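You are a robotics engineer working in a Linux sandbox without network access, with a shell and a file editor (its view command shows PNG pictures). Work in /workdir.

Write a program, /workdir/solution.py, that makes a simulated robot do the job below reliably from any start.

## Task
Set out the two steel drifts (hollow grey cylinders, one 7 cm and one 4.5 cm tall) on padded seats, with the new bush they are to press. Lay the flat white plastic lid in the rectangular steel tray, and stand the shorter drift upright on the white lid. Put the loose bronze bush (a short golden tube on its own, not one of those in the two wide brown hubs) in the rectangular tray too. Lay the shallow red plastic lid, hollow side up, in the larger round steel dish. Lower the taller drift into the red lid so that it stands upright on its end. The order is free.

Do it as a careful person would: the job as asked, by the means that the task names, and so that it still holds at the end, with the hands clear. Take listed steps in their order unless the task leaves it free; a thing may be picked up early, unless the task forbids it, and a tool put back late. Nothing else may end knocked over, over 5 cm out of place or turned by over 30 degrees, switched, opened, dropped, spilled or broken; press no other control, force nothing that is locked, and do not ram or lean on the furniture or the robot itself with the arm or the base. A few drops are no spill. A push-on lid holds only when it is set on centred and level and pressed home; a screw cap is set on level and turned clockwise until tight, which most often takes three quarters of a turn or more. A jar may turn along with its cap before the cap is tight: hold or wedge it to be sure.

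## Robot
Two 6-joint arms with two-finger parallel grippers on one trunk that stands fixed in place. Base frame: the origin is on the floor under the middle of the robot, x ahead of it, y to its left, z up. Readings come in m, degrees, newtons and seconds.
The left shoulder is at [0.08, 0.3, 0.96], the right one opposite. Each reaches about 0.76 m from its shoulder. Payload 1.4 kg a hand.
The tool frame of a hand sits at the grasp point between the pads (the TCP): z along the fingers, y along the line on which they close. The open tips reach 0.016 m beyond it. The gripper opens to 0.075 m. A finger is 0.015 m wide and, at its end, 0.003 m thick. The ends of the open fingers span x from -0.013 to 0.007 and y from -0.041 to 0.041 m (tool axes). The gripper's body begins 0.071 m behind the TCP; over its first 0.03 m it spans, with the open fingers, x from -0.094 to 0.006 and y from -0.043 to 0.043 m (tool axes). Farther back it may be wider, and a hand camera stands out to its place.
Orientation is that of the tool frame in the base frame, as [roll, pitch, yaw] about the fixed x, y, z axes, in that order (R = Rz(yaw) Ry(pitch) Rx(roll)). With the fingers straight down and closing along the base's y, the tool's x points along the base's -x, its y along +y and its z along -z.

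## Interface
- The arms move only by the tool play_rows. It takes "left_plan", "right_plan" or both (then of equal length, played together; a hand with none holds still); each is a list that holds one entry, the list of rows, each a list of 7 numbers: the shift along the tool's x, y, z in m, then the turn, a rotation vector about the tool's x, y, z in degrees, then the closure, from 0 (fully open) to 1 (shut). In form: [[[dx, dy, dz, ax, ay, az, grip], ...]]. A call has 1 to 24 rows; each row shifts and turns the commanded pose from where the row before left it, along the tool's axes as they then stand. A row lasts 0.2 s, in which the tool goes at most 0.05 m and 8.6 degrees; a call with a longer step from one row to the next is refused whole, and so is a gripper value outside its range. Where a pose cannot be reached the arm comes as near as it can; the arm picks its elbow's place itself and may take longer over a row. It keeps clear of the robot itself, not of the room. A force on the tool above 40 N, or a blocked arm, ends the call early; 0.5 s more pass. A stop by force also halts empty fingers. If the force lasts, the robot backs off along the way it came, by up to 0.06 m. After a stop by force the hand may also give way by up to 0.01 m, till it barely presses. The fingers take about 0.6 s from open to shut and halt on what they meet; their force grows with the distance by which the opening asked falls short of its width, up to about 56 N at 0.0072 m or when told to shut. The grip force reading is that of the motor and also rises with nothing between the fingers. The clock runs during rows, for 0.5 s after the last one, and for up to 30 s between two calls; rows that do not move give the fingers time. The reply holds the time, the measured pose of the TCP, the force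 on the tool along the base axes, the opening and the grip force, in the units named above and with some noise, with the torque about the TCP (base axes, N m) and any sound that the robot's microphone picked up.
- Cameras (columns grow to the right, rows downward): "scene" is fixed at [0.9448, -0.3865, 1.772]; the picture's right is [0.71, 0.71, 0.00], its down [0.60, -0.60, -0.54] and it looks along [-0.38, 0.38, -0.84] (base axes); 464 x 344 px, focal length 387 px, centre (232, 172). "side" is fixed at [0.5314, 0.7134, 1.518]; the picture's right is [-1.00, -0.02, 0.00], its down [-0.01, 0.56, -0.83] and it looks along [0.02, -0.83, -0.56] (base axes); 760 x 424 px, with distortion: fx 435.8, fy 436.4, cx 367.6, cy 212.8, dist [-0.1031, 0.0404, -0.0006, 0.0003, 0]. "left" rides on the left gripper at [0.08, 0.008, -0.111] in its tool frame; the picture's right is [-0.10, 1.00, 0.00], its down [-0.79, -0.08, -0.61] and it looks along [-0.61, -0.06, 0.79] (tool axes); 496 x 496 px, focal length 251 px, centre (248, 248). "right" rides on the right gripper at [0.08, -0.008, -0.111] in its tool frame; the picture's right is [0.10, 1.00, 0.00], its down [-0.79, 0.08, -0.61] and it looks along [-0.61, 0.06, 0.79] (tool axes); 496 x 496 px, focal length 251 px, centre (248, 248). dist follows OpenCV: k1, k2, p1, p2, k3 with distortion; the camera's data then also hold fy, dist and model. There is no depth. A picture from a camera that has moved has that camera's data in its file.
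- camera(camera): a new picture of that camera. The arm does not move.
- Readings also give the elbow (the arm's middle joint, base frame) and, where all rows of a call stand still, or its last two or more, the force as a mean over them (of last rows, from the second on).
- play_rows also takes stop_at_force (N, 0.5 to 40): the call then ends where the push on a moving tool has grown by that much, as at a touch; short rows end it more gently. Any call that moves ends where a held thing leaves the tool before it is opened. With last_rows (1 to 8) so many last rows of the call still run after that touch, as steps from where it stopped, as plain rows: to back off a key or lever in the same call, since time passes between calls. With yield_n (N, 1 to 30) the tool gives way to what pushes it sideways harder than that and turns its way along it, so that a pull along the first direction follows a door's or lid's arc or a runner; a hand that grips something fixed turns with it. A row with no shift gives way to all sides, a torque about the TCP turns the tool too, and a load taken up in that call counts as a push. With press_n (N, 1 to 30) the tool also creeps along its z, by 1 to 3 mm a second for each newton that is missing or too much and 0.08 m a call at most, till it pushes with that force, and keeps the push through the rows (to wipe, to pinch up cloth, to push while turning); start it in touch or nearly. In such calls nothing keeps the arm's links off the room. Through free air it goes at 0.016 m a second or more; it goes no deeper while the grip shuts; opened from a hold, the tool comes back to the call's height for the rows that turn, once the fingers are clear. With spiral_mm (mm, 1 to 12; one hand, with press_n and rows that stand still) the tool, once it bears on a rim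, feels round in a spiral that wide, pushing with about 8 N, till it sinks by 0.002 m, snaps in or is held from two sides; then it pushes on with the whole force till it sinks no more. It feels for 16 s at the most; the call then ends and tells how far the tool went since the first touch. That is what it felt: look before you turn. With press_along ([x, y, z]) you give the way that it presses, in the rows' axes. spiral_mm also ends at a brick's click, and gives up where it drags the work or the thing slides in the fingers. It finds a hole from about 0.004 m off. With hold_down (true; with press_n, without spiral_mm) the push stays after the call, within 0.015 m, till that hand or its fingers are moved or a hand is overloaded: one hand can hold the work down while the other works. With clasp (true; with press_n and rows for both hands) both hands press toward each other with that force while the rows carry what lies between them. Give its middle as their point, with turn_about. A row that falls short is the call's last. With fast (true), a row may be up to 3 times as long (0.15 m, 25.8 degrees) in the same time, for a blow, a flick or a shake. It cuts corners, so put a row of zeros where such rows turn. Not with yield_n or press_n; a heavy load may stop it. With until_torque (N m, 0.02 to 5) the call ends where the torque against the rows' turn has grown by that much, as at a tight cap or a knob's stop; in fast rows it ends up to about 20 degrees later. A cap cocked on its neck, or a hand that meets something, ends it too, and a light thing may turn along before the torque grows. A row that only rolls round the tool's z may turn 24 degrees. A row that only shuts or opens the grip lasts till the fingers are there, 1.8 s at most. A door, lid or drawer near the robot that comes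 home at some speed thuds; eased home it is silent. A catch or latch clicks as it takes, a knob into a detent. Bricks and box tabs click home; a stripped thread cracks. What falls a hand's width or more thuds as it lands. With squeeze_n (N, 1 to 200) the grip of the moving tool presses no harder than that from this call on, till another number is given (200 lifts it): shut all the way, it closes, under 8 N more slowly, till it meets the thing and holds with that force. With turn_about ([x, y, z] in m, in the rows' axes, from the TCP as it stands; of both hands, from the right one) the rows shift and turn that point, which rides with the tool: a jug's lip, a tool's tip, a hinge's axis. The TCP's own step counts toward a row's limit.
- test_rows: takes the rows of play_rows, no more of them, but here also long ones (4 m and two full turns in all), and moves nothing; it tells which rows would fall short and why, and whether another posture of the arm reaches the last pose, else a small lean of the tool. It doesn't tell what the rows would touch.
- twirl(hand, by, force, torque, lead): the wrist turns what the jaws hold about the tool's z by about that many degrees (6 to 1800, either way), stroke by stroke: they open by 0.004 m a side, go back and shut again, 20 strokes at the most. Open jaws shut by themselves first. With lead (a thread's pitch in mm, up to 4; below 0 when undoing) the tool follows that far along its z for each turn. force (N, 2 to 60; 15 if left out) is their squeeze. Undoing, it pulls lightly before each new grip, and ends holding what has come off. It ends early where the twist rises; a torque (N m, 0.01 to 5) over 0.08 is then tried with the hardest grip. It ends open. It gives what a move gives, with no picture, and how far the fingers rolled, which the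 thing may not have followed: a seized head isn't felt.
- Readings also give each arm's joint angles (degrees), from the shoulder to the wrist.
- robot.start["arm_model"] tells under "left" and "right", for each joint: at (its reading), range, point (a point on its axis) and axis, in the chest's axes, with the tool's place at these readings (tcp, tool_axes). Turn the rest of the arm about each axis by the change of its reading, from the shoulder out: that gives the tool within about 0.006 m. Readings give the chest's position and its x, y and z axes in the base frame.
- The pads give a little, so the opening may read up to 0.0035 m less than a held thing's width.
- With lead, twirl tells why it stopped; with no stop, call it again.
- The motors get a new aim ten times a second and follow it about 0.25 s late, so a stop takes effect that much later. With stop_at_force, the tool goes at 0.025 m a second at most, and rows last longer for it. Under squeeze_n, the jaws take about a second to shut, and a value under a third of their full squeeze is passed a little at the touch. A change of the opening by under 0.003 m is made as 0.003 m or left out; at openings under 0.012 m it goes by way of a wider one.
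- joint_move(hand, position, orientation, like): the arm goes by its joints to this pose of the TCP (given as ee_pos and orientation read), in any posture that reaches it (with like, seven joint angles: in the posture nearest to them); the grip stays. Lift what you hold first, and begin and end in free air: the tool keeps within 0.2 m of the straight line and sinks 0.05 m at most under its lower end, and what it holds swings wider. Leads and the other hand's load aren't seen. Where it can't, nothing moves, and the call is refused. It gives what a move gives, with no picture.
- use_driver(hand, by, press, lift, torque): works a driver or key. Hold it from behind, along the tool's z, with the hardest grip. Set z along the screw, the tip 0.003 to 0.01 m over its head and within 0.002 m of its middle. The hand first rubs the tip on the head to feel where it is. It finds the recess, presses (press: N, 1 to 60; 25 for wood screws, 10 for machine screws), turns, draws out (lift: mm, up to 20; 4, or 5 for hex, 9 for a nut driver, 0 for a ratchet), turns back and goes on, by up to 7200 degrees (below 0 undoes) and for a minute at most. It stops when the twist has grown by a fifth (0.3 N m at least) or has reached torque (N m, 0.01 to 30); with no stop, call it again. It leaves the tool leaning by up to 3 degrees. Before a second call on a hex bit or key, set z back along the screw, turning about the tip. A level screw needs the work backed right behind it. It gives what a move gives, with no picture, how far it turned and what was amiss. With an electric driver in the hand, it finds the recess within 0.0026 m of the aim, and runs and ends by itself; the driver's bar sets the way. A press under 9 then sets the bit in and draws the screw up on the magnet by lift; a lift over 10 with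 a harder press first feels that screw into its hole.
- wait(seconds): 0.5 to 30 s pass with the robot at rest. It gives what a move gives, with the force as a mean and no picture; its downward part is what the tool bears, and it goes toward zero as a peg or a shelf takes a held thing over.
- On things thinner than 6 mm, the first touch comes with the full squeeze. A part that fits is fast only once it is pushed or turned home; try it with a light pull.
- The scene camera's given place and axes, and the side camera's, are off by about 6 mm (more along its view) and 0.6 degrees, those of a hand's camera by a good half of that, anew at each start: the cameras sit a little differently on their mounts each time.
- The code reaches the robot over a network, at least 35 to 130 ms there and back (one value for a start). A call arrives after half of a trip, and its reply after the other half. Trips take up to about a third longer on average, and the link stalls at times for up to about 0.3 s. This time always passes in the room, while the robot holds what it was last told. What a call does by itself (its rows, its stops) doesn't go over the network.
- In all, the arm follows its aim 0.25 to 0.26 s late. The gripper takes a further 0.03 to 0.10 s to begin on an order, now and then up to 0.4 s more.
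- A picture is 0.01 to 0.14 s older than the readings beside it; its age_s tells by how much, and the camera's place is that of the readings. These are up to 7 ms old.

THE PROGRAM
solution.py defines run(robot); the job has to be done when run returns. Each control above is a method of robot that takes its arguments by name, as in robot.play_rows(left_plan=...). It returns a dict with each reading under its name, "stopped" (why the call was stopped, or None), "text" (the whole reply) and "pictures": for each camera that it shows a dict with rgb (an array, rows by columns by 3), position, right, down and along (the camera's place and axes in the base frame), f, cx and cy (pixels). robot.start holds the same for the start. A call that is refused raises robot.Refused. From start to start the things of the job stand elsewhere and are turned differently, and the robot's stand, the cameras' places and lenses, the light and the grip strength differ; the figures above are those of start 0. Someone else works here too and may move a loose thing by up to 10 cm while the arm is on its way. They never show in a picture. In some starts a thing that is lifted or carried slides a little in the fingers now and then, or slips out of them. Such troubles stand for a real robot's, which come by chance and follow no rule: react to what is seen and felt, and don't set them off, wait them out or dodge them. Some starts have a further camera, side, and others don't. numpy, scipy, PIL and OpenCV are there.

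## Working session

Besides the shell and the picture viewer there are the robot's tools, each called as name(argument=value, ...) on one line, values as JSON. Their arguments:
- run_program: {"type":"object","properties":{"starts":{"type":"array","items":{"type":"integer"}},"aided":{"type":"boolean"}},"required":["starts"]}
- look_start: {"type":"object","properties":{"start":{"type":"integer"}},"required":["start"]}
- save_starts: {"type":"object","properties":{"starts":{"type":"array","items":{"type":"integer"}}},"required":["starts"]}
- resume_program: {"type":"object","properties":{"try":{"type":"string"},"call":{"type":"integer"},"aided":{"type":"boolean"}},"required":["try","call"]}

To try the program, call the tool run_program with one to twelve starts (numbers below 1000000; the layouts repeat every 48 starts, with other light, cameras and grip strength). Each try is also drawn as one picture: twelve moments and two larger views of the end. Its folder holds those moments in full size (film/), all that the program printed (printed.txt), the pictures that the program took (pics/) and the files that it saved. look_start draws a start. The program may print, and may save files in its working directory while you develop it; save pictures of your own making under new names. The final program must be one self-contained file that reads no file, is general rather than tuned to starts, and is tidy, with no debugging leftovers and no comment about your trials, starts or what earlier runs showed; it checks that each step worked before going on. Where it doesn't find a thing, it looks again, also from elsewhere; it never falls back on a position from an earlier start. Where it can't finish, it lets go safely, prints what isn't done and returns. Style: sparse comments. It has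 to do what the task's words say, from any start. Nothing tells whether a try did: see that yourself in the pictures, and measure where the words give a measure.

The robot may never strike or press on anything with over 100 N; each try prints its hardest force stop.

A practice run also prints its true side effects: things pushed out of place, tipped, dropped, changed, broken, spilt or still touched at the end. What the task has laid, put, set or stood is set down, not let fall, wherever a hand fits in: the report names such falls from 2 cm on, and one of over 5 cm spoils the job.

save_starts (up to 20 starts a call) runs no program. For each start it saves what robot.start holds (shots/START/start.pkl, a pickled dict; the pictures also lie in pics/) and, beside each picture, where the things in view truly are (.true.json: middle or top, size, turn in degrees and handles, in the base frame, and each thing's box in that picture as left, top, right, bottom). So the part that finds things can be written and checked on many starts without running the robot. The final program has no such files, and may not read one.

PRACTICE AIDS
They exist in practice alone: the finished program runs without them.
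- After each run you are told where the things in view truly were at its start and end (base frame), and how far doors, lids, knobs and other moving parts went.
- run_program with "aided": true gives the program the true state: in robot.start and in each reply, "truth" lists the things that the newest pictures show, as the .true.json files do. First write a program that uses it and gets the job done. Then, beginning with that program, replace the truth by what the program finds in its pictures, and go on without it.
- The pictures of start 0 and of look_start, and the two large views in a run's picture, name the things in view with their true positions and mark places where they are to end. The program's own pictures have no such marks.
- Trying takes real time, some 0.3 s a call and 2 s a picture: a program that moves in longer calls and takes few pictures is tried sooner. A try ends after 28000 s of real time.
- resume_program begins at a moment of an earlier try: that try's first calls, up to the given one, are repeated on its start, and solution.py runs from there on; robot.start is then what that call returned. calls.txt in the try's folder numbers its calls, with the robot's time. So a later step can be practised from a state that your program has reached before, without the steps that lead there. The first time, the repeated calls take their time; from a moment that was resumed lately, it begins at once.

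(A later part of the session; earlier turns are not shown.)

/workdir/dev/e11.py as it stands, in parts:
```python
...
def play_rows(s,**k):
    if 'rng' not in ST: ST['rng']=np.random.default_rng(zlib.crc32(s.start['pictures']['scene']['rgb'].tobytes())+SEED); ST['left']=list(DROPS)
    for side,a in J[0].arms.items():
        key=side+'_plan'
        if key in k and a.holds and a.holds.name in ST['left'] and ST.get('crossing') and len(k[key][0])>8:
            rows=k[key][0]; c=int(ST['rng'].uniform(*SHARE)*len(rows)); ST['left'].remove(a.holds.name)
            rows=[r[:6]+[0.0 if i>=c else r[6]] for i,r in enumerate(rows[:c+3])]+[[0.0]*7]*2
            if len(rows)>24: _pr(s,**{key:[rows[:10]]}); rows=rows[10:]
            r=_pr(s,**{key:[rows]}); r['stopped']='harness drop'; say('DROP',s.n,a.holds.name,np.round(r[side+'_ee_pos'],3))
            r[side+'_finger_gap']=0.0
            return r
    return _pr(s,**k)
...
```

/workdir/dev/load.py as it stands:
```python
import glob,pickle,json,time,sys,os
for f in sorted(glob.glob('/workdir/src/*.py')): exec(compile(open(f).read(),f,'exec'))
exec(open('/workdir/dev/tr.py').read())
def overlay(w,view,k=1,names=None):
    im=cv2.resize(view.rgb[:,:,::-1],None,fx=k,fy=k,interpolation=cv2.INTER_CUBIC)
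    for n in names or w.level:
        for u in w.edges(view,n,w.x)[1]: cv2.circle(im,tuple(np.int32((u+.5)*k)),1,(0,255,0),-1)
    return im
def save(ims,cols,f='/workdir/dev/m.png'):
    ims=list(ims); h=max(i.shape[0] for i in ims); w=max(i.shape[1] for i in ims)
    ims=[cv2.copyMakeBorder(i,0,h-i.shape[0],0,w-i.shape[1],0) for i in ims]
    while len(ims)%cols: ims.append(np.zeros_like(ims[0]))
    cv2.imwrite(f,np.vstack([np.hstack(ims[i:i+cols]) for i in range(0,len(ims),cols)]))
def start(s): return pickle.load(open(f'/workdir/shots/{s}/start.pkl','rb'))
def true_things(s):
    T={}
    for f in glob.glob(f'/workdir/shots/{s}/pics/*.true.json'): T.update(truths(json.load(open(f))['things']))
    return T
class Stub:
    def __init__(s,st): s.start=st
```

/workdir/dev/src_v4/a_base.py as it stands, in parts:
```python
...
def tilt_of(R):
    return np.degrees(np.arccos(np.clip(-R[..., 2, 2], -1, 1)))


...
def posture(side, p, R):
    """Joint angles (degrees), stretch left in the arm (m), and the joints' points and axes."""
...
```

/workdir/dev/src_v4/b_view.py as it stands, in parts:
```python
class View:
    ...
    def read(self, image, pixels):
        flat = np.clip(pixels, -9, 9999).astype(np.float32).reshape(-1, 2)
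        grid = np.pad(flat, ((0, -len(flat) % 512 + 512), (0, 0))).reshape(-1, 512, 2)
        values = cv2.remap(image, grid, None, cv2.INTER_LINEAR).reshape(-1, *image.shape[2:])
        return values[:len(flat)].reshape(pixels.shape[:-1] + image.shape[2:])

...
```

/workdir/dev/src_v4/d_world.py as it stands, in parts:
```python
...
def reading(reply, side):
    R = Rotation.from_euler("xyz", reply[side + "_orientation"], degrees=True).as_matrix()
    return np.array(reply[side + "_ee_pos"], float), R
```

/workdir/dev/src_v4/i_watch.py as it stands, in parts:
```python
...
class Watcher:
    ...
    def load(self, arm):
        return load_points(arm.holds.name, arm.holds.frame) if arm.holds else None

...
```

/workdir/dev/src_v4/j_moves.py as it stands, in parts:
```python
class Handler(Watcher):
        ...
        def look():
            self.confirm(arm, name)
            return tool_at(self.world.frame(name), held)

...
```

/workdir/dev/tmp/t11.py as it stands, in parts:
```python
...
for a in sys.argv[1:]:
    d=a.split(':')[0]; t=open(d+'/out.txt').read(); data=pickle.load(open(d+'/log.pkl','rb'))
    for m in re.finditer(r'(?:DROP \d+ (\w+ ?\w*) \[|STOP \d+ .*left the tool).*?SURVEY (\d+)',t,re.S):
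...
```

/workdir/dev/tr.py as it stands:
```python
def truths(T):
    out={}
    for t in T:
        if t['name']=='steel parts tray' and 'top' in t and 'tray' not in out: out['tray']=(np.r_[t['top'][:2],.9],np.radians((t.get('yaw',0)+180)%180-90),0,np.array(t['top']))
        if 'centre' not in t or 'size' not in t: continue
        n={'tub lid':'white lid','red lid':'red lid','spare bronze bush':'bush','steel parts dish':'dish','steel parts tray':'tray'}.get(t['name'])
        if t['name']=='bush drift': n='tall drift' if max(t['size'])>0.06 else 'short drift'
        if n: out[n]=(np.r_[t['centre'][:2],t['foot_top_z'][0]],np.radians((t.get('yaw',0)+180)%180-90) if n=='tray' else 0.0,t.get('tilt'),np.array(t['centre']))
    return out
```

```bash
cd /workdir; cat > /tmp/look.py <<'EOF'
# usage: look.py RUN call,call,... [k] : logged pictures w/ truth of drifts and tray
import sys,pickle,cv2,numpy as np,glob
np.set_printoptions(precision=3,suppress=True,linewidth=200)
d=glob.glob('runs/'+sys.argv[1]+'*')[0]; st,LOG,M=pickle.load(open(d+'/log.pkl','rb')); ims=[]
for n in map(int,sys.argv[2].split(',')):
    _,cam,r=min(LOG,key=lambda l:abs(l[0]-n)); im=r['pictures'][cam]['rgb'][:,:,::-1].copy(); im=cv2.resize(im,None,fx=496/im.shape[0],fy=496/im.shape[0]); cv2.putText(im,'%d %s'%(_,cam),(5,20),0,.6,(0,255,255),2); ims.append(im)
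    print(_,cam,[(t['name'][-10:],t.get('centre'),t.get('yaw'),t.get('tilt')) for t in r.get('truth',[]) if t['name'] in ('bush drift','steel parts tray') and 'centre' in t])
c=int(sys.argv[3]) if len(sys.argv)>3 else 3
rows=[np.hstack(ims[i:i+c]) for i in range(0,len(ims),c)]; w=max(r.shape[1] for r in rows)
cv2.imwrite('dev/m.png',np.vstack([cv2.copyMakeBorder(r,0,0,0,w-r.shape[1],0) for r in rows]))
EOF
rm -f dev/m.png; python3 /tmp/look.py 027_start101 249,256,290,346,379,494; python3 - <<'EOF'
import pickle,numpy as np
np.set_printoptions(precision=3,suppress=True,linewidth=200)
import glob
exec(open('/workdir/dev/load.py').read())
st,LOG,M=pickle.load(open('/workdir/runs/027_start101/log.pkl','rb'))
for m in M:
    if 246<=m[0]<=266 or 402<=m[0]<=430: print(m[0],m[1][0],'cmd',m[2][0],'goal',m[3][0],'read',m[4][0],'J',np.round(posture(m[1],*m[4])[0]),'sl %.0f'%(posture(m[1],*m[4])[1]*1e3),'cmdsl %.0f'%(posture(m[1],*m[2])[1]*1e3),np.round(m[6]),m[7])
EOF
```

```text
249 right [('bush drift', [0.635, -0.105, 0.922], -166.0, 90), ('bush drift', [0.699, 0.029, 0.953], 141.0, 0), ('parts tray', [0.676, -0.163, 0.928], -92.0, 0)]
256 right [('bush drift', [0.635, -0.105, 0.922], -166.0, 90), ('bush drift', [0.699, 0.029, 0.953], 141.0, 0), ('parts tray', [0.676, -0.163, 0.928], -92.0, 0)]
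287 right [('bush drift', [0.624, -0.104, 0.921], 176.0, 90), ('bush drift', [0.699, 0.029, 0.953], 141.0, 0), ('parts tray', [0.668, -0.166, 0.928], -94.0, 0)]
343 right [('bush drift', [0.624, -0.099, 0.921], 166.0, 90), ('bush drift', [0.699, 0.029, 0.953], 141.0, 0), ('parts tray', [0.656, -0.171, 0.928], -104.0, 0)]
377 right [('bush drift', [0.615, -0.096, 0.921], 162.0, 90), ('bush drift', [0.699, 0.029, 0.953], 141.0, 0), ('parts tray', [0.643, -0.17, 0.928], -107.0, 0)]
491 right [('bush drift', [0.615, -0.096, 0.921], 163.0, 90), ('bush drift', [0.699, 0.029, 0.953], 141.0, 0), ('parts tray', [0.644, -0.169, 0.928], -107.0, 0)]
246 r cmd [ 0.292 -0.542  1.07 ] goal [ 0.29  -0.545  1.064] read [ 0.291 -0.542  1.067] J [-58.   0.  89.  68.  36. -51.] sl 107 cmdsl 104 [-1.  3. -3.] 0.075
248 r cmd [ 0.585 -0.105  1.004] goal [ 0.585 -0.106  1.003] read [ 0.586 -0.108  1.006] J [ 18.  55.  20.  75.  21. -61.] sl 1 cmdsl 0 [-6. -2. -1.] 0.075
250 r cmd [ 0.581 -0.109  1.014] goal [ 0.58  -0.111  1.006] read [ 0.582 -0.109  1.009] J [ 17.  52.  26.  73.  23. -62.] sl 3 cmdsl 4 [9. 2. 3.] 0.075
251 r cmd [ 0.603 -0.102  0.957] goal [ 0.604 -0.103  0.961] read [ 0.603 -0.103  0.963] J [ 17.  57.  28.  67.  23. -62.] sl 4 cmdsl 4 [-3. -1. -0.] 0.075
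252 r cmd [ 0.605 -0.104  0.953] goal [ 0.604 -0.103  0.961] read [ 0.604 -0.103  0.957] J [ 17.  57.  30.  66.  23. -62.] sl 5 cmdsl 5 [2. 1. 1.] 0.075
253 r cmd [ 0.603 -0.103  0.957] goal [ 0.604 -0.103  0.961] read [ 0.603 -0.102  0.958] J [ 17.  57.  28.  67.  23. -62.] sl 4 cmdsl 4 [-5. -2. -1.] 0.075
254 r cmd [ 0.607 -0.104  0.965] goal [ 0.604 -0.103  0.961] read [ 0.607 -0.103  0.963] J [ 17.  58.  25.  68.  23. -62.] sl 3 cmdsl 3 [-2. -0. -1.] 0.075
255 r cmd [ 0.602 -0.102  0.968] goal [ 0.604 -0.103  0.961] read [ 0.604 -0.102  0.959] J [ 17.  57.  28.  66.  23. -62.] sl 4 cmdsl 5 [ 2.  0. -1.] 0.075
257 r cmd [ 0.616 -0.102  0.927] goal [ 0.617 -0.1    0.929] read [ 0.616 -0.1    0.932] J [ 17.  60.  30.  62.  23. -62.] sl 5 cmdsl 6 [-5. -0. -1.] 0.075
258 r cmd [ 0.617 -0.102  0.925] goal [ 0.617 -0.1    0.929] read [ 0.617 -0.101  0.93 ] J [ 17.  60.  30.  62.  23. -63.] sl 5 cmdsl 6 [-3. -1. -0.] 0.075
259 r cmd [ 0.618 -0.1    0.931] goal [ 0.617 -0.1    0.926] read [ 0.619 -0.099  0.929] J [ 17.  60.  31.  61.  23. -63.] sl 6 cmdsl 7 [ 6. -3. 21.] 0.0749
260 r cmd [ 0.618 -0.1    0.931] goal [ 0.617 -0.1    0.926] read [ 0.619 -0.1    0.929] J [ 17.  60.  30.  62.  23. -63.] sl 5 cmdsl 7 [4. 1. 2.] 0.0389
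261 r cmd [ 0.618 -0.1    0.931] goal [ 0.617 -0.1    0.926] read [ 0.619 -0.1    0.929] J [ 17.  60.  30.  62.  23. -63.] sl 5 cmdsl 7 [4. 1. 1.] 0.0389
262 r cmd [ 0.618 -0.1    0.931] goal [ 0.617 -0.1    0.926] read [ 0.619 -0.101  0.929] J [ 17.  61.  29.  62.  23. -64.] sl 4 cmdsl 7 [-2. -0. -1.] 0.0589
264 r cmd [ 0.585 -0.123  1.004] goal [ 0.589 -0.123  1.001] read [ 0.587 -0.123  0.99 ] J [ 15.  53.  29.  72.  24. -64.] sl 5 cmdsl 5 [-1.  2. -2.] 0.0589
265 l cmd [0.472 0.195 1.067] goal [0.476 0.196 1.069] read [0.472 0.194 1.062] J [-16.  11.  79.  53.   5.  -4.] sl 82 cmdsl 77 [-5.  2. -4.] 0.0597
402 r cmd [ 0.335 -0.506  1.095] goal [ 0.289 -0.543  1.064] read [ 0.228 -0.492  1.043] J [-66. -15. 106.  71.  38. -59.] sl 160 cmdsl 77 [ 0.  1. -0.] 0.0749
404 r cmd [ 0.682 -0.126  1.049] goal [ 0.576 -0.113  1.   ] read [ 0.591 -0.23   1.026] J [  4.  53.  19.  80.  23. -53.] sl 0 cmdsl -127 [-3. -1. -1.] 0.0749
407 r cmd [ 0.676 -0.003  0.992] goal [ 0.584 -0.106  0.968] read [ 0.591 -0.2    1.032] J [  7.  53.  18.  79.  22. -52.] sl 0 cmdsl -139 [-3. -2. -1.] 0.0749
409 r cmd [0.674 0.093 0.916] goal [ 0.589 -0.104  0.957] read [ 0.594 -0.184  1.015] J [  9.  55.  17.  79.  22. -52.] sl 0 cmdsl -169 [ 2.  0. -1.] 0.0749
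411 r cmd [0.668 0.173 0.856] goal [ 0.589 -0.104  0.957] read [ 0.596 -0.177  1.013] J [ 10.  56.  16.  79.  22. -52.] sl 0 cmdsl -205 [ 4.  0. -1.] 0.0749
413 r cmd [0.66  0.245 0.8  ] goal [ 0.589 -0.104  0.957] read [ 0.597 -0.17   1.028] J [ 11.  53.  19.  76.  21. -52.] sl 1 cmdsl -248 [-3. -0. -1.] 0.0749
415 r cmd [0.652 0.311 0.728] goal [ 0.589 -0.104  0.957] read [ 0.598 -0.165  1.023] J [ 11.  55.  17.  77.  21. -52.] sl 0 cmdsl -304 [ 2.  1. -1.] 0.0749
416 r cmd [0.643 0.371 0.662] goal [ 0.589 -0.104  0.957] read [ 0.597 -0.164  1.028] J [ 11.  54.  19.  76.  21. -52.] sl 1 cmdsl -363 [ 2.  1. -0.] 0.0749
419 r cmd [0.647 0.436 0.561] goal [ 0.601 -0.099  0.925] read [ 0.599 -0.16   1.033] J [ 12.  52.  21.  73.  21. -53.] sl 1 cmdsl -448 [-1. -0. -1.] 0.0749
421 r cmd [0.648 0.496 0.453] goal [ 0.601 -0.099  0.925] read [ 0.6   -0.154  1.031] J [ 12.  54.  19.  74.  21. -53.] sl 1 cmdsl -546 [2. 0. 1.] 0.0749
423 r cmd [0.648 0.551 0.346] goal [ 0.601 -0.099  0.925] read [ 0.602 -0.152  1.037] J [ 12.  52.  22.  72.  21. -53.] sl 1 cmdsl -648 [5. 0. 2.] 0.0749
425 r cmd [0.646 0.604 0.234] goal [ 0.601 -0.099  0.925] read [ 0.605 -0.15   1.036] J [ 13.  53.  19.  72.  21. -53.] sl 1 cmdsl -761 [-6. -1. -1.] 0.0749
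427 r cmd [0.641 0.654 0.123] goal [ 0.601 -0.099  0.925] read [ 0.604 -0.145  1.032] J [ 13.  54.  18.  73.  21. -53.] sl 0 cmdsl -879 [ 2. -0. -0.] 0.0749
429 r cmd [0.638 0.7   0.013] goal [ 0.601 -0.099  0.922] read [ 0.604 -0.142  1.037] J [ 13.  52.  21.  71.  21. -53.] sl 1 cmdsl -996 [-5. -1. -2.] 0.0749
430 r cmd [0.638 0.7   0.013] goal [ 0.601 -0.099  0.922] read [ 0.604 -0.142  1.033] J [ 13.  52.  22.  71.  21. -53.] sl 1 cmdsl -996 [-6. -2. -2.] 0.0
```

View /workdir/dev/m.png

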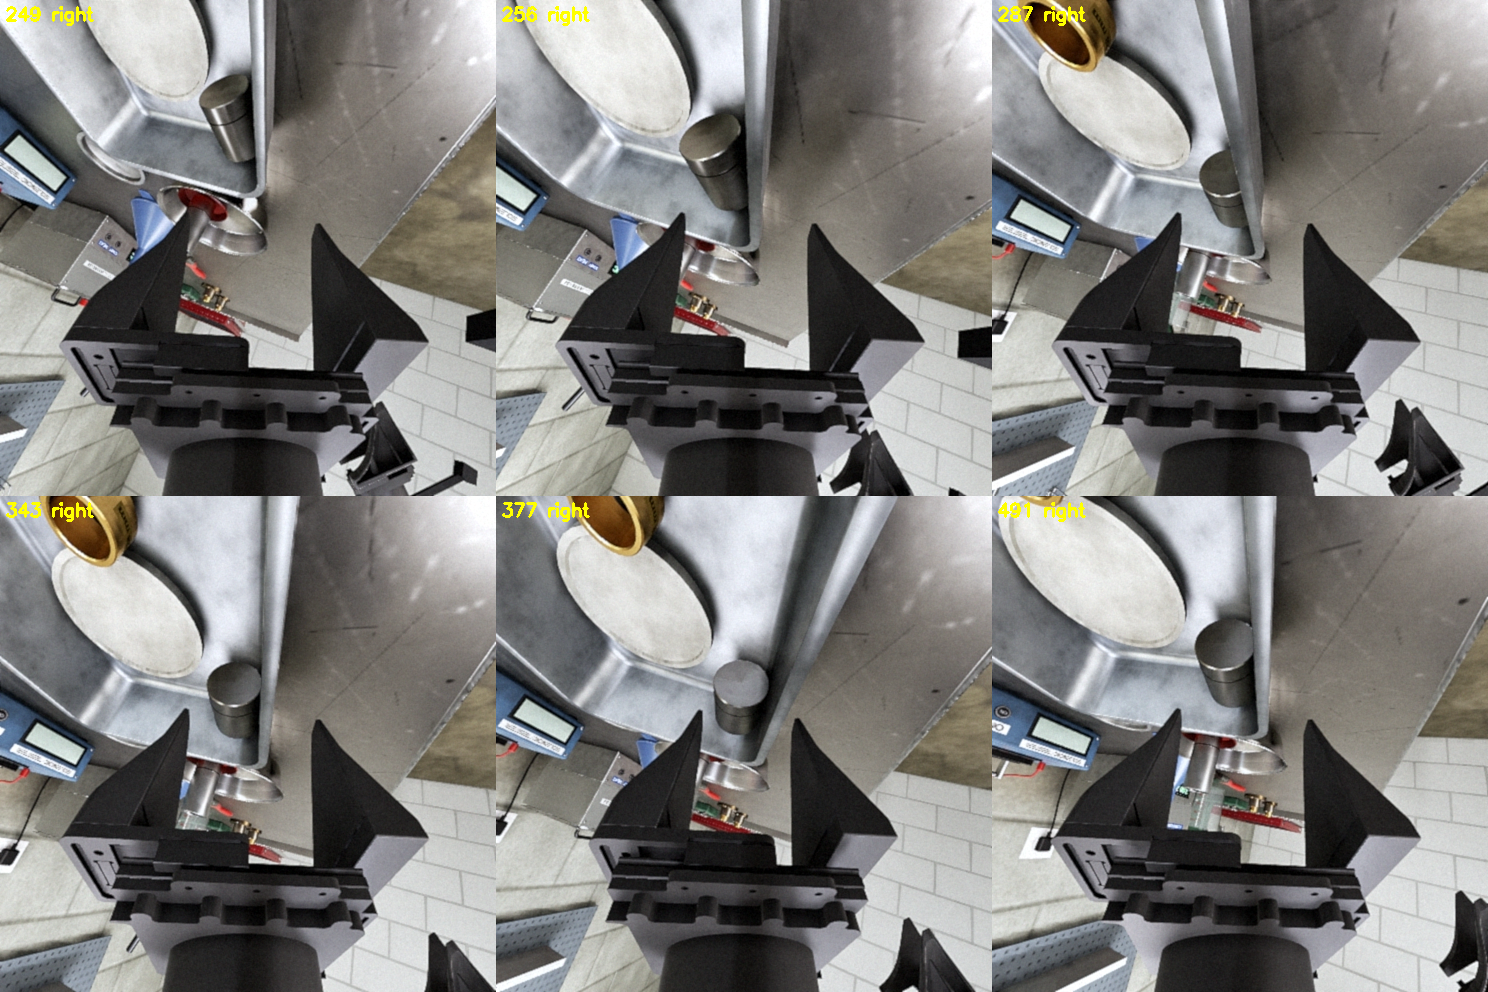

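```bash
cd /workdir; cat > /tmp/mv.py <<'EOF'
exec(open('/workdir/dev/load.py').read())
np.set_printoptions(precision=3,suppress=True,linewidth=200)
d=glob.glob('runs/'+sys.argv[1]+'*')[0]; st,LOG,M=pickle.load(open(d+'/log.pkl','rb'))
for rg in sys.argv[2:]:
  a,b=map(int,rg.split('-'))
  for m in M:
    if a<=m[0]<=b: print(m[0],m[1][0],'c-r',np.round((m[2][0]-m[4][0])*1e3),'goal',m[3][0],'r-g',np.round((m[4][0]-m[3][0])*1e3),'J',np.round(posture(m[1],*m[4])[0]),'sl %.0f/%.0f'%(posture(m[1],*m[4])[1]*1e3,posture(m[1],*m[5])[1]*1e3),'t%.0f'%tilt_of(m[5][1]),np.round(m[6]),m[7])
EOF
python3 /tmp/mv.py 027_start106 340-347 355-359;  echo; python3 /tmp/mv.py 027_start105 247-256 270-281; grep -E "STOP" runs/027_start10[357]/out.txt | cut -c1-130 | head -14
```

```text
340 r c-r [-3. -0.  4.] goal [ 0.373 -0.295  1.082] r-g [-2.  2.  2.] J [  1. -19. 105.  49.   1.  -3.] sl 156/156 t40 [2. 2. 2.] 0.0745
342 r c-r [-5.  5. -3.] goal [ 0.606 -0.128  1.025] r-g [ 6. -3.  2.] J [10. 51. 30. 58. 22.  8.] sl 5/1 t41 [-11.  -2.  -6.] 0.0745
344 r c-r [-3.  4. -2.] goal [ 0.611 -0.127  1.028] r-g [-4. -1. -3.] J [11. 52. 28. 60. 23.  7.] sl 4/8 t40 [-17.  -2.  -8.] 0.0745
345 r c-r [0. 0. 0.] goal [ 0.596 -0.13   0.996] r-g [0. 0. 0.] J [10. 53. 30. 63. 23.  7.] sl 5/9 t36 [-11.  -1.  -5.] 0.0745
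346 r c-r [0. 0. 0.] goal [ 0.582 -0.138  0.996] r-g [0. 0. 0.] J [10. 52. 31. 67. 23.  6.] sl 6/10 t33 [16.  2.  3.] 0.0745
347 l c-r [ 1. -4. -0.] goal [0.486 0.191 1.074] r-g [-1.  6. -5.] J [-15.  15.  72.  56.   5.  -5.] sl 66/63 t34 [-5.  2. -4.] 0.0597
355 r c-r [ 1.  2. -4.] goal [ 0.385 -0.296  1.087] r-g [ 1.  1. -1.] J [  1. -17. 104.  47.   1.  -2.] sl 152/153 t41 [2. 1. 3.] 0.0745
357 r c-r [0. 0. 0.] goal [ 0.602 -0.112  0.977] r-g [0. 0. 0.] J [ 13.  55.  30.  68.  34. -70.] sl 5/2 t40 [-4. -1. -9.] 0.0745
358 r c-r [0. 0. 0.] goal [ 0.592 -0.124  0.998] r-g [0. 0. 0.] J [ 12.  53.  29.  71.  35. -71.] sl 5/2 t40 [9. 2. 2.] 0.0745
359 l c-r [0. 0. 5.] goal [0.484 0.187 1.074] r-g [ 1.  1. -8.] J [-16.  15.  73.  56.   5.  -6.] sl 67/62 t34 [-6.  2. -5.] 0.0597

247 r c-r [-3. -0.  3.] goal [ 0.372 -0.298  1.077] r-g [-2.  2.  3.] J [  2. -20. 107.  48.  -2.  -4.] sl 162/157 t40 [1. 1. 2.] 0.0751
249 r c-r [-4.  4. -2.] goal [ 0.631 -0.034  1.037] r-g [ 4. -3. -0.] J [ 16.  52.  37.  37.  43. -35.] sl 10/1 t62 [-11.  -3.  -4.] 0.0751
251 r c-r [-4.  3.  5.] goal [ 0.635 -0.032  1.035] r-g [ 1.  1. -6.] J [ 16.  52.  38.  34.  43. -35.] sl 12/5 t62 [-10.  -3.  -4.] 0.0751
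252 r c-r [-4.  3. -3.] goal [ 0.658 -0.022  0.995] r-g [-2. -0.  6.] J [ 16.  60.  31.  33.  44. -34.] sl 6/-2 t63 [-10.  -2.  -2.] 0.0751
253 r c-r [-3.  2. -1.] goal [ 0.658 -0.022  0.995] r-g [ 0. -0. -3.] J [ 16.  63.  27.  35.  44. -35.] sl 4/-4 t62 [-33.  -9.  -8.] 0.0751
254 r c-r [0. 0. 0.] goal [ 0.657 -0.023  0.974] r-g [0. 0. 0.] J [ 16.  64.  27.  36.  44. -35.] sl 3/-4 t61 [13.  4.  1.] 0.0751
255 r c-r [ 0. -2. -9.] goal [ 0.635 -0.057  1.022] r-g [-2.  1. 13.] J [ 14.  51.  38.  38.  46. -38.] sl 11/4 t62 [9. 2. 2.] 0.0751
256 l c-r [ -1. -21.   6.] goal [0.481 0.188 1.069] r-g [ -8.  -3. -13.] J [-17.  14.  76.  56.   4.  -4.] sl 74/71 t34 [-8.  2. -6.] 0.0594
270 r c-r [-1. -1. -9.] goal [ 0.656 -0.027  0.998] r-g [ 1.  1. -6.] J [ 17.  58.  36.  30.  41. -32.] sl 10/4 t62 [10.  2.  2.] 0.0751
271 r c-r [ -0.  -2. -10.] goal [ 0.656 -0.027  0.998] r-g [ 0. -0.  0.] J [ 17.  57.  37.  29.  41. -33.] sl 11/6 t62 [9. 2. 2.] 0.0751
273 r c-r [ -2.  -0. -32.] goal [ 0.661 -0.017  0.963] r-g [ 2. -0. 10.] J [ 17.  58.  41.  23.  40. -31.] sl 15/7 t63 [-3. -2.  1.] 0.0751
274 r c-r [ -3.  -1. -24.] goal [ 0.661 -0.017  0.963] r-g [-0.  1. -8.] J [ 17.  59.  42.  22.  41. -32.] sl 16/9 t62 [-10.  -4.  -0.] 0.0751
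275 r c-r [ -2.  -3. -10.] goal [ 0.661 -0.017  0.963] r-g [-1. -0. -1.] J [ 17.  59.  42.  23.  40. -31.] sl 15/8 t62 [5. 2. 0.] 0.0751
276 r c-r [ -1.  -2. -12.] goal [ 0.661 -0.017  0.963] r-g [ 0. -0.  2.] J [ 17.  58.  42.  22.  41. -32.] sl 16/8 t62 [ 5.  2. -1.] 0.0751
277 r c-r [ -2.  -3. -24.] goal [ 0.661 -0.017  0.963] r-g [1. 1. 0.] J [ 17.  59.  42.  22.  40. -31.] sl 16/9 t62 [-3.  0. -1.] 0.0751
278 r c-r [ -3.  -3. -21.] goal [ 0.661 -0.017  0.96 ] r-g [-0.  0. -0.] J [ 17.  59.  43.  22.  40. -32.] sl 16/9 t62 [12.  4.  2.] 0.0751
279 r c-r [ -7.  -2. -30.] goal [ 0.661 -0.017  0.96 ] r-g [ 4. -1.  8.] J [ 17.  58.  42.  22.  40. -34.] sl 15/8 t62 [5. 1. 2.] 0.0038
280 r c-r [ -7.  -2. -30.] goal [ 0.661 -0.017  0.96 ] r-g [ 4. -1.  8.] J [ 17.  59.  41.  22.  40. -34.] sl 15/7 t62 [5. 2. 2.] 0.0038
281 r c-r [ -4.  -2. -20.] goal [ 0.661 -0.017  0.96 ] r-g [ 1. -1. -1.] J [ 17.  59.  43.  22.  40. -33.] sl 17/9 t62 [5. 1. 2.] 0.0238
runs/027_start103/out.txt:   STOP 213 stopped in row 4 (left hand): the held thing left the tool; the commanded pose is now the me
runs/027_start103/out.txt:   STOP 518 stopped in row 6 (left hand): the force on the tool passed its limit at 40 N (the readings a
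runs/027_start105/out.txt:   STOP 254 stopped in row 1 (right hand): the force on the tool passed its limit at 40 N (the readings 
runs/027_start105/out.txt:   STOP 380 stopped in row 2 (right hand): the force on the tool passed its limit at 40 N (the readings 
runs/027_start107/out.txt:   STOP 190 stopped in row 6 (right hand): the arm was blocked; the commanded pose is now the measured o
runs/027_start107/out.txt:   STOP 191 stopped in row 9 (right hand): the arm was blocked; the commanded pose is now the measured o
runs/027_start107/out.txt:   STOP 197 stopped in row 15 (right hand): the arm was blocked; the commanded pose is now the measured 
runs/027_start107/out.txt:   STOP 344 stopped in row 4 (right hand): the arm was blocked; the commanded pose is now the measured o
runs/027_start107/out.txt:   STOP 346 stopped in row 16 (right hand): the arm was blocked; the commanded pose is now the measured 
runs/027_start107/out.txt:   STOP 350 stopped in row 7 (right hand): the arm was blocked; the commanded pose is now the measured o
runs/027_start107/out.txt:   STOP 351 stopped in row 1 (right hand): the force on the tool passed its limit at 40 N (the readings 
runs/027_start107/out.txt:   STOP 352 stopped in row 8 (right hand): the force on the tool passed its limit at 40 N (the readings 
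runs/027_start107/out.txt:   STOP 353 stopped in row 8 (right hand): the arm was blocked; the commanded pose is now the measured o
runs/027_start107/out.txt:   STOP 355 stopped in row 4 (right hand): the force on the tool passed its limit at 40 N (the readings 
```

```bash
cd /workdir; for s in 100 103 107; do echo == $s; awk '/DROP/{f=1} f' runs/027_start$s/out.txt | grep -E "OPTION (sh|ta|None)|SETB|grasp|DROP|SURVEY.*T[0-9]" | sed -E 's/^(SURVEY [0-9]+).* ([a-z]+-?[0-9]+\([-0-9,]+\)T[0-9/]+).*missing/\1 \2/' | cut -c1-130 | sed -n 1,32p; done
```

```text
== 100
DROP 127 short drift [ 0.698 -0.09   1.016]
#127 SETBACK the right hand was stopped
  grasp #155 l [0.5414 0.2007 0.9222] t43.4 err [2. 1. 3.] F [-5.  1. -0.] gap 0.065 20.4 slack 129/139
#181 OPTION tall drift left seat_goal 0.0115 [0.557 0.072 0.958] az-25 t58 0.0750 0.0320
  grasp #193 l [0.5586 0.0694 0.9619] t58.7 err [ 2. -2.  4.] F [-3.  3.  1.] gap 0.0305 50.6 slack 121/133
DROP 199 tall drift [0.684 0.09  1.027]
#199 SETBACK the left hand was stopped
SURVEY 215 ta36(1,-0)T63/61 []
#215 OPTION short drift right aside_goal -0.0012 [ 0.631 -0.102  0.943] az3 t40 0.0750 0.0360
  grasp #229 r [ 0.6244 -0.1061  0.9444] t38.8 err [-5. -2.  1.] F [ 2.  0. -1.] gap 0.0348 50.4 slack 10/10
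SURVEY 255 ta18(1,-0)T63/61 []
#255 OPTION short drift right seat_goal 0.0117 [ 0.543 -0.06   0.937] az26 t55 0.0750 0.0360
  grasp #267 r [ 0.5439 -0.059   0.94  ] t55.5 err [2. 2. 3.] F [-3. -0.  0.] gap 0.0348 50.1 slack 139/137
SURVEY 293 ta20(1,-0)T63/61 []
#293 OPTION tall drift right aside_goal -0.0913 [0.62  0.074 0.956] az16 t66 0.0523 0.0320
SURVEY 301 ta21(1,-1)T63/61 []
#301 OPTION tall drift right aside_goal -0.1031 [0.606 0.087 0.961] az16 t62 0.0750 0.0320
SURVEY 309 ta14(2,-2)T63/61 []
#309 OPTION tall drift left aside_goal -0.0046 [0.616 0.076 0.963] az-8 t39 0.0750 0.0320
SURVEY 317 ta24(2,-0)T63/61 []
#317 OPTION tall drift right aside_goal -0.0898 [0.617 0.075 0.957] az15 t67 0.0523 0.0320
SURVEY 325 ta19(2,-1)T63/61 []
#325 OPTION tall drift right aside_goal -0.0851 [0.613 0.075 0.959] az16 t69 0.0637 0.0320
== 103
DROP 112 short drift [ 0.596 -0.109  0.978]
#112 SETBACK the right hand was stopped
  grasp #141 l [0.5708 0.2736 0.9202] t43.4 err [ 1. -0.  1.] F [-1. -0.  1.] gap 0.0619 20.2 slack 137/122
#166 OPTION tall drift left seat_goal 0.0120 [0.409 0.039 0.959] az-37 t49 0.0750 0.0320
  grasp #176 l [0.4105 0.0362 0.963 ] t49.7 err [ 1. -2.  4.] F [ 2. -2.  0.] gap 0.031 53.1 slack 200/191
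DROP 181 tall drift [0.573 0.083 1.046]
#181 SETBACK the left hand was stopped
SURVEY 195 ta41(7,-1)T54/54 []
#195 OPTION tall drift left seat_goal 0.0094 [0.524 0.068 0.973] az7 t16 0.0750 0.0320
  grasp #207 l [0.5232 0.0683 0.9726] t15.8 err [ 0. -0. -0.] F [ 4. -3.  1.] gap 0.0313 53.2 slack 37/25
#213 SETBACK the left hand was stopped
SURVEY 227 ta20(6,-2)T86/81 []
#227 OPTION short drift right aside_goal 0.0048 [ 0.534 -0.093  0.944] az2 t25 0.0450 0.0360
#230 SETBACK the short drift is not where it was
SURVEY 238 ta12(7,-1)T86/81 []
#238 OPTION short drift right aside_goal 0.0060 [ 0.536 -0.091  0.946] az1 t24 0.0550 0.0360
  grasp #252 r [ 0.538  -0.0912  0.9526] t24.2 err [ 0. -0.  7.] F [-0.  0.  1.] gap 0.0346 52.6 slack 6/13
#260 SETBACK the tray is not where it was
SURVEY 270 ta12(6,-2)T86/81 [('short drift', [0.27, -0.295, 1.034], 17)]
SURVEY 291 ta12(7,-2)T86/81 []
#291 OPTION short drift right seat_goal 0.0120 [ 0.425 -0.06   0.938] az33 t49 0.0750 0.0360
  grasp #302 r [ 0.4329 -0.0592  0.9427] t49.8 err [4. 1. 5.] F [-1.  1.  1.] gap 0.0342 53.1 slack 195/198
SURVEY 329 ta13(6,-2)T86/81 []
#329 OPTION tall drift left turning_goal 0.0059 [0.602 0.111 0.942] az38 t46 0.0750 0.0320
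  grasp #341 l [0.6019 0.1114 0.943 ] t45.4 err [ 0. -0.  1.] F [-6.  4. -0.] gap 0.0306 52.8 slack 23/14
SURVEY 368 ta8(-0,-2)T90/90 []
#368 OPTION tall drift left seat_goal 0.0120 [0.457 0.298 0.924] az91 t29 0.0750 0.0320
  grasp #391 l [0.3519 0.5898 1.033 ] t31.6 err [-111.  293.  114.] F [ 1.  1. -0.] gap 0.0 38.3 slack 129/119
#391 SETBACK the tall drift is not between the fingers
#415 OPTION None None () -1.0000 None None None
#425 OPTION None None () -1.0000 None None None
#436 OPTION None None () -1.0000 None None None
== 107
DROP 105 short drift [ 0.693 -0.059  0.992]
#105 SETBACK the right hand was stopped
SURVEY 122 sh11(1,0)T90/90 []
  grasp #134 l [0.6077 0.3515 0.9231] t46.8 err [ 3. -0.  5.] F [-1. -0.  0.] gap 0.0647 19.1 slack 105/100
SURVEY 161 sh7(1,-0)T90/90 []
#161 OPTION tall drift left seat_goal 0.0118 [0.514 0.211 0.959] az-11 t52 0.0750 0.0320
  grasp #171 l [0.516  0.2092 0.9624] t52.6 err [ 2. -1.  4.] F [0. 0. 2.] gap 0.0311 51.0 slack 188/181
DROP 176 tall drift [0.675 0.143 1.036]
#176 SETBACK the left hand was stopped
#190 SETBACK the right hand was stopped
#197 SETBACK the right hand was stopped
SURVEY 214 ta27(3,-1)T59/57 []
#214 OPTION tall drift left aside_goal 0.0054 [0.703 0.21  0.949] az7 t59 0.0637 0.0320
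  grasp #228 l [0.7081 0.2079 0.9537] t60.5 err [ 3. -2.  4.] F [-0. -0. -1.] gap 0.0296 51.0 slack 67/59
SURVEY 254 sh7(0,1)T90/90 []
#254 OPTION tall drift left seat_goal 0.0117 [0.543 0.077 0.958] az-25 t55 0.0750 0.0320
  grasp #268 l [0.5454 0.0769 0.9618] t55.6 err [ 3. -1.  4.] F [-3.  0.  0.] gap 0.0315 50.6 slack 138/134
SURVEY 294 sh7(0,0)T90/90 []
#294 OPTION short drift right turning_goal -0.0029 [ 0.631 -0.042  0.932] az21 t43 0.0650 0.0360
  grasp #305 r [ 0.6344 -0.0414  0.9433] t45.6 err [ 4.  1. 11.] F [-3. -1. -1.] gap 0.0 39.3 slack 6/15
#305 SETBACK the short drift is not between the fingers
SURVEY 321 sh12(-0,1)T90/90 []
#321 OPTION short drift right turning_goal -0.0024 [ 0.637 -0.042  0.931] az20 t44 0.0550 0.0360
  grasp #339 r [ 0.635  -0.0448  0.9174] t43.5 err [ -1.  -1. -14.] F [2. 0. 3.] gap 0.0357 50.6 slack 1/15
#344 SETBACK the right hand was stopped
#350 SETBACK the right hand was stopped
#353 SETBACK the left hand was stopped
#356 SETBACK the left hand was stopped
#362 SETBACK the right hand was stopped
#368 SETBACK the right hand was stopped
#379 SETBACK no room to put the short drift down
#388 SETBACK no room to put the short drift down
```

```bash
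cd /workdir; python3 /tmp/mv.py 027_start107 177-200 336-357;  echo; python3 /tmp/mv.py 027_start103 369-380; python3 - <<'EOF'
import pickle
st=pickle.load(open('/workdir/shots/0/start.pkl','rb'))
for j in st['arm_model']['left']['joints'] if 'joints' in st['arm_model']['left'] else st['arm_model']['left']: print(j)
EOF
```

```text
177 l c-r [-0.  0. -1.] goal [0.675 0.143 1.036] r-g [ 0. -0.  1.] J [-14.  44.  48.  28.   1.  -4.] sl 24/19 t57 [-7.  2. -2.] 0.0
178 l c-r [ 0.  1. -1.] goal [0.675 0.143 1.036] r-g [ 0. -1.  1.] J [-14.  44.  49.  28.   1.  -4.] sl 24/19 t57 [-5.  2. -2.] 0.0199
179 l c-r [-6.  1.  3.] goal [0.477 0.188 1.074] r-g [ 4.  0. -2.] J [-16.  16.  70.  59.   5. -10.] sl 61/57 t34 [ 8. -1.  4.] 0.0199
181 l c-r [ 1.  5. -2.] goal [0.608 0.16  1.051] r-g [-2. -5. -1.] J [-15.  36.  50.  46.   1.  -4.] sl 26/21 t45 [-4.  1. -1.] 0.0199
183 l c-r [-7. -0. -3.] goal [0.367 0.298 1.068] r-g [3. 6. 5.] J [  1. -18. 105.  51.   0.  -3.] sl 156/153 t40 [ 3. -1.  4.] 0.0199
184 r c-r [-1.  2.  5.] goal [ 0.473 -0.198  1.065] r-g [ -0.  -5. -10.] J [14. 17. 70. 62. -3.  5.] sl 61/66 t34 [-6. -3. -4.] 0.0199
188 r c-r [-4.  3. -1.] goal [0.572 0.063 1.034] r-g [5. 2. 5.] J [35. 57. 19. 50.  1. -1.] sl 1/7 t56 [0. 0. 3.] 0.0199
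190 r c-r [0. 0. 0.] goal [0.558 0.05  0.973] r-g [0. 0. 0.] J [35. 61. 19. 58.  0. -1.] sl 1/7 t44 [1. 2. 2.] 0.0199
191 r c-r [0. 0. 0.] goal [0.529 0.029 0.922] r-g [0. 0. 0.] J [35. 65. 19. 67.  0. -1.] sl 1/8 t31 [-2. -1.  5.] 0.0199
192 l c-r [-5. -1. -2.] goal [0.477 0.188 1.074] r-g [ 0.  1. -6.] J [-16.  14.  73.  57.   6. -11.] sl 67/63 t34 [-8.  3. -5.] 0.0199
194 l c-r [-4.  4. -2.] goal [0.608 0.16  1.05 ] r-g [ 2. -6.  1.] J [-15.  37.  49.  46.   1.  -4.] sl 24/20 t46 [ 5. -3.  4.] 0.0199
196 l c-r [-7.  2. -2.] goal [0.367 0.298 1.068] r-g [-2.  3.  4.] J [  0. -19. 106.  51.   1.  -3.] sl 159/156 t40 [-2.  1. -3.] 0.0199
197 r c-r [0. 0. 0.] goal [0.497 0.006 0.923] r-g [0. 0. 0.] J [35. 65. 18. 78.  0. -1.] sl 0/8 t23 [0. 0. 3.] 0.0199
199 r c-r [-13. -10.  37.] goal [ 0.466 -0.017  0.991] r-g [ 13.  10. -33.] J [35. 52. 34. 73.  0. -1.] sl 8/15 t23 [8. 6. 3.] 0.0199
200 l c-r [-4.  3. -1.] goal [0.477 0.188 1.074] r-g [ 0. -1. -6.] J [-16.  14.  73.  57.   6. -11.] sl 68/64 t35 [-7.  3. -7.] 0.0199
336 r c-r [-7. -3. 22.] goal [ 0.638 -0.043  0.936] r-g [ 1. -1.  7.] J [24. 66. 20. 52. -4. 16.] sl 1/15 t46 [-3. -2.  4.] 0.055
337 r c-r [-5. -1. 36.] goal [ 0.638 -0.043  0.936] r-g [ -4.  -3. -27.] J [24. 69. 18. 54. -4. 15.] sl 0/15 t42 [ 3. -0.  2.] 0.055
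338 r c-r [-5.  2. 62.] goal [ 0.638 -0.043  0.933] r-g [  2.  -1. -13.] J [24. 69. 17. 53. -4. 15.] sl 0/15 t44 [2. 2. 4.] 0.0548
339 r c-r [-2.  3. 63.] goal [ 0.638 -0.043  0.933] r-g [ -1.  -1. -14.] J [24. 68. 20. 52. -4. 16.] sl 1/15 t43 [2. 0. 3.] 0.0357
340 r c-r [ 5.  4. 90.] goal [ 0.627 -0.048  0.953] r-g [-10.  -5. -31.] J [24. 66. 20. 58. -4. 16.] sl 1/15 t39 [ 1.  1. -0.] 0.0355
341 r c-r [ 14.   8. 103.] goal [ 0.627 -0.048  0.953] r-g [ -8.  -2. -11.] J [24. 65. 19. 58. -4. 16.] sl 0/15 t41 [-4. -1.  0.] 0.0353
342 r c-r [ 15.   7. 107.] goal [ 0.627 -0.048  0.953] r-g [-0. -1. -4.] J [24. 65. 19. 56. -4. 15.] sl 1/15 t43 [-1. -0. -0.] 0.0353
343 r c-r [  9.   5. 107.] goal [ 0.627 -0.048  0.953] r-g [6. 4. 0.] J [24. 63. 22. 52. -4. 16.] sl 1/15 t45 [14.  7. 10.] 0.0349
344 r c-r [0. 0. 0.] goal [ 0.626 -0.049  0.925] r-g [0. 0. 0.] J [24. 67. 19. 56. -4. 16.] sl 1/15 t41 [-8. -3.  2.] 0.0349
345 r c-r [ 9.  4. 27.] goal [ 0.626 -0.049  0.925] r-g [ -9.  -4. -27.] J [24. 70. 18. 58. -4. 16.] sl 0/15 t37 [ 0. -0. -5.] 0.0349
346 r c-r [0. 0. 0.] goal [ 0.609 -0.057  0.915] r-g [0. 0. 0.] J [24. 66. 20. 60. -4. 16.] sl 1/15 t36 [-14.  -7.  -2.] 0.0349
347 l c-r [-7. -1. -1.] goal [0.476 0.186 1.073] r-g [ 0.  1. -7.] J [-16.  14.  74.  57.   5. -11.] sl 70/63 t34 [-2.  1. -1.] 0.0605
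349 l c-r [-8.  1. -1.] goal [0.366 0.296 1.066] r-g [ 0. -2.  6.] J [ -0. -20. 107.  49.   0.  -4.] sl 163/157 t41 [ 3. -0.  4.] 0.0605
350 r c-r [0. 0. 0.] goal [ 0.613 -0.056  0.928] r-g [0. 0. 0.] J [24. 65. 21. 59. -4. 16.] sl 1/15 t38 [-27. -12.   2.] 0.0349
351 r c-r [0. 0. 0.] goal [ 0.609 -0.057  0.912] r-g [0. 0. 0.] J [24. 66. 21. 60. -4. 16.] sl 1/16 t36 [-23. -11.  -1.] 0.0349
352 r c-r [0. 0. 0.] goal [ 0.609 -0.057  0.913] r-g [0. 0. 0.] J [24. 66. 21. 60. -4. 16.] sl 1/16 t36 [-25. -12.  -4.] 0.0349
353 l c-r [0. 0. 0.] goal [0.448 0.214 1.065] r-g [0. 0. 0.] J [-13.   5.  85.  54.   4. -10.] sl 95/89 t35 [2. 0. 3.] 0.0605
354 r c-r [-2. -1. -5.] goal [ 0.609 -0.057  0.913] r-g [2. 1. 5.] J [24. 66. 20. 59. -4. 16.] sl 1/15 t37 [-29. -14.  -2.] 0.0349
355 r c-r [0. 0. 0.] goal [ 0.612 -0.056  0.918] r-g [0. 0. 0.] J [24. 66. 21. 59. -4. 16.] sl 1/16 t37 [-30. -14.  -0.] 0.0349
356 l c-r [0. 0. 0.] goal [0.45  0.212 1.064] r-g [0. 0. 0.] J [-14.   6.  83.  55.   5. -10.] sl 92/85 t34 [ 3. -0.  2.] 0.0605
357 r c-r [0. 0. 0.] goal [ 0.612 -0.056  0.918] r-g [-0.  0. -0.] J [24. 66. 21. 59. -4. 16.] sl 1/16 t37 [-34. -15.  -3.] 0.0349

369 l c-r [-310. -156.  299.] goal [0.277 0.305 1.066] r-g [ 226.   54. -104.] J [ 16.  31.  71.  66. -35.  68.] sl 63/54 t38 [-1. -0. -1.] 0.0749
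370 l c-r [-344. -311.  290.] goal [0.461 0.284 1.01 ] r-g [ 35. 156.   3.] J [ 2. 36. 60. 80. 30. 94.] sl 41/30 t28 [7. 0. 2.] 0.0749
372 l c-r [-308. -594.  261.] goal [0.463 0.282 0.975] r-g [-36. 282.  30.] J [ 22.  20.  86.  58.  26. 118.] sl 98/89 t27 [6. 1. 2.] 0.0749
373 l c-r [-271. -879.  224.] goal [0.464 0.282 0.97 ] r-g [-38. 285.  38.] J [ 22.  20.  86.  58.  26. 118.] sl 98/89 t27 [ 4.  0. -1.] 0.0749
374 l c-r [ -231. -1167.   182.] goal [0.464 0.282 0.97 ] r-g [-41. 288.  42.] J [ 23.  19.  86.  58.  26. 118.] sl 98/89 t28 [4. 1. 1.] 0.0749
375 l c-r [ -188. -1458.   139.] goal [0.464 0.282 0.97 ] r-g [-44. 291.  44.] J [ 23.  19.  86.  59.  27. 118.] sl 98/88 t28 [-1.  0. -3.] 0.0749
376 l c-r [ -142. -1752.    92.] goal [0.464 0.282 0.97 ] r-g [-47. 294.  48.] J [ 24.  19.  85.  59.  27. 118.] sl 98/88 t28 [ 3.  1. -1.] 0.0749
377 l c-r [  -93. -2050.    42.] goal [0.464 0.282 0.97 ] r-g [-51. 298.  51.] J [ 24.  18.  86.  59.  27. 118.] sl 98/88 t28 [4. 2. 0.] 0.0749
380 l c-r [  -36. -2336.   -56.] goal [0.464 0.299 0.931] r-g [-58. 286.  98.] J [ 25.  17.  86.  58.  27. 118.] sl 99/90 t29 [-2.  0. -2.] 0.0749
at
range
point
axis
slides
tcp
tool_axes
```

```bash
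cd /workdir; python3 /tmp/mv.py 027_start103 341-368; cat > /tmp/u16.py <<'EOF'
exec(open('/workdir/dev/load.py').read())
np.set_printoptions(precision=1,suppress=True,linewidth=200)
st,LOG,M=pickle.load(open('runs/027_start107/log.pkl','rb'))
for n,c,r in LOG:
    if n in (182,189,335,336,334,333,332,331): print(n,c,r['rd']['right_joint angles'],posture('right',*reading(r['rd'],'right'))[0],r['rd']['left_joint angles'],posture('left',*reading(r['rd'],'left'))[0])
print(st['arm_model']['left']['range'])
for d in sorted(glob.glob('runs/02[45]_start*')):
    st,LOG,M=pickle.load(open(d+'/log.pkl','rb'))
    a=np.array([[posture(m[1],*m[4])[1]*1e3,posture(m[1],*m[2])[1]*1e3,np.linalg.norm(m[6]),np.linalg.norm(m[4][0]-m[3][0])*1e3,m[0]] for m in M])
    print(d[5:],'min read sl %.1f cmd %.1f'%(a[:,0].min(),a[:,1].min()),'maxF',a[a[:,2].argmax()],'max err',a[a[:,3].argmax()])
EOF
python3 /tmp/u16.py
```

```text
341 l c-r [ 2. -1. -7.] goal [0.595 0.104 0.953] r-g [ 0. -0.  1.] J [-28.  49.  48.  56.  41. -78.] sl 23/14 t45 [-6.  4. -0.] 0.0306
342 l c-r [ 0. -1. 20.] goal [0.587 0.107 0.973] r-g [ -1.   2. -17.] J [-28.  48.  50.  57.  41. -77.] sl 25/16 t45 [ 6. -5.  0.] 0.0306
343 l c-r [ 5. -4. 27.] goal [0.587 0.107 0.973] r-g [-4.  2. -5.] J [-28.  47.  48.  59.  41. -77.] sl 23/14 t45 [ 1. -1. -4.] 0.0306
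344 l c-r [ 6. -4. 26.] goal [0.587 0.107 0.973] r-g [ 1. -0. -0.] J [-28.  46.  49.  57.  41. -77.] sl 25/16 t45 [-1.  0. -5.] 0.0306
347 l c-r [-5. -1.  5.] goal [0.432 0.294 0.95 ] r-g [ 9. -1. 13.] J [  9.  29.  74.  86. -37. 107.] sl 70/59 t40 [-1. -1. -3.] 0.0306
349 l c-r [-17.   6.   5.] goal [0.43  0.299 0.963] r-g [12. -7. -1.] J [  9.  29.  74.  86. -36. 107.] sl 70/57 t40 [-8. -3. -6.] 0.0306
350 l c-r [-18.   7.   6.] goal [0.43  0.299 0.945] r-g [-0. -1. -2.] J [  9.  30.  77.  86. -35. 107.] sl 76/64 t39 [ 4.  1. -1.] 0.0306
351 l c-r [-15.   7.   6.] goal [0.433 0.299 0.938] r-g [ 1. -0.  0.] J [  9.  32.  76.  86. -35. 107.] sl 74/61 t39 [-4. -1. -4.] 0.0306
353 l c-r [-15.   7.   1.] goal [0.436 0.3   0.93 ] r-g [-2. -0.  4.] J [  9.  32.  76.  86. -35. 107.] sl 74/61 t40 [ 0. -0. -1.] 0.0306
354 l c-r [-15.   7.   2.] goal [0.439 0.3   0.924] r-g [-0.  0. -1.] J [  9.  34.  76.  84. -35. 107.] sl 75/62 t40 [-2. -1. -2.] 0.0306
355 l c-r [-15.   6.   1.] goal [0.441 0.3   0.919] r-g [-0. -0.  1.] J [  9.  34.  77.  83. -35. 107.] sl 76/63 t39 [-5. -1. -2.] 0.0306
356 l c-r [-14.   6. -10.] goal [0.442 0.3   0.906] r-g [-1. -1. 13.] J [  9.  34.  77.  82. -35. 106.] sl 76/64 t39 [2. 2. 5.] 0.0306
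357 l c-r [-14.   7.  -8.] goal [0.442 0.3   0.906] r-g [-1. -1. 10.] J [  9.  34.  78.  82. -35. 106.] sl 78/65 t40 [0. 2. 4.] 0.0436
358 l c-r [-21.  17.  52.] goal [0.445 0.321 0.992] r-g [  6.  -8. -59.] J [ 11.  35.  72.  86. -34. 109.] sl 65/52 t39 [-2. -2. -2.] 0.0436
360 l c-r [ -83. -102.  194.] goal [0.388 0.195 1.073] r-g [  63.  118. -140.] J [ 11.  35.  72.  86. -34. 109.] sl 65/56 t39 [-4. -2. -2.] 0.0436
363 l c-r [-311. -155.  299.] goal [0.277 0.305 1.066] r-g [ 227.   53. -103.] J [ 16.  32.  70.  66. -35.  68.] sl 61/52 t38 [3. 1. 2.] 0.0436
364 r c-r [-4. 13.  8.] goal [ 0.379 -0.191  1.059] r-g [-2. -2. -0.] J [21. -3. 92. 61. -8. 10.] sl 116/114 t34 [-2. -1. -4.] 0.0605
366 r c-r [-8.  9. 11.] goal [ 0.269 -0.297  1.052] r-g [ 1.  3. -0.] J [  4. -37. 119.  60.  -4.   2.] sl 201/195 t41 [1. 2. 2.] 0.0605
182 left [-1.3, -16.8, 0.0, 106.5, 51.3, 88.8, -1.8] [ -1.3 -16.9 106.5  51.4   1.2  -1.8] [14.9, 36.6, 0.0, 50.0, 46.2, 91.2, 4.1] [-14.9  36.4  50.3  46.2   1.3  -4.2]
189 right [35.2, 61.2, 0.0, 11.2, 54.4, 89.4, -1.1] [35.2 57.2 19.3 50.3  0.6 -1.1] [-0.9, -17.7, 0.0, 105.4, 50.5, 90.2, 3.0] [  1.  -17.8 105.5  50.5   0.1  -2.9]
332 right [23.7, 64.4, 0.0, 17.6, 57.0, 93.7, 15.4] [23.8 63.2 19.9 55.9 -3.7 15.4] [-0.7, -17.7, 0.0, 107.0, 48.8, 89.9, 3.2] [  0.7 -17.8 107.   48.9  -0.1  -3.2]
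[[-148.0, 173.0], [-88.0, 118.0], [0.0, 0.0], [2.0, 175.0], [-88.0, 88.0], [2.0, 178.0], [-118.0, 118.0]]Traceback (most recent call last):
  File "/tmp/u16.py", line 8, in <module>
    st,LOG,M=pickle.load(open(d+'/log.pkl','rb'))
             ~~~~~~~~~~~^^^^^^^^^^^^^^^^^^^^^^^^^
EOFError: Ran out of input
```

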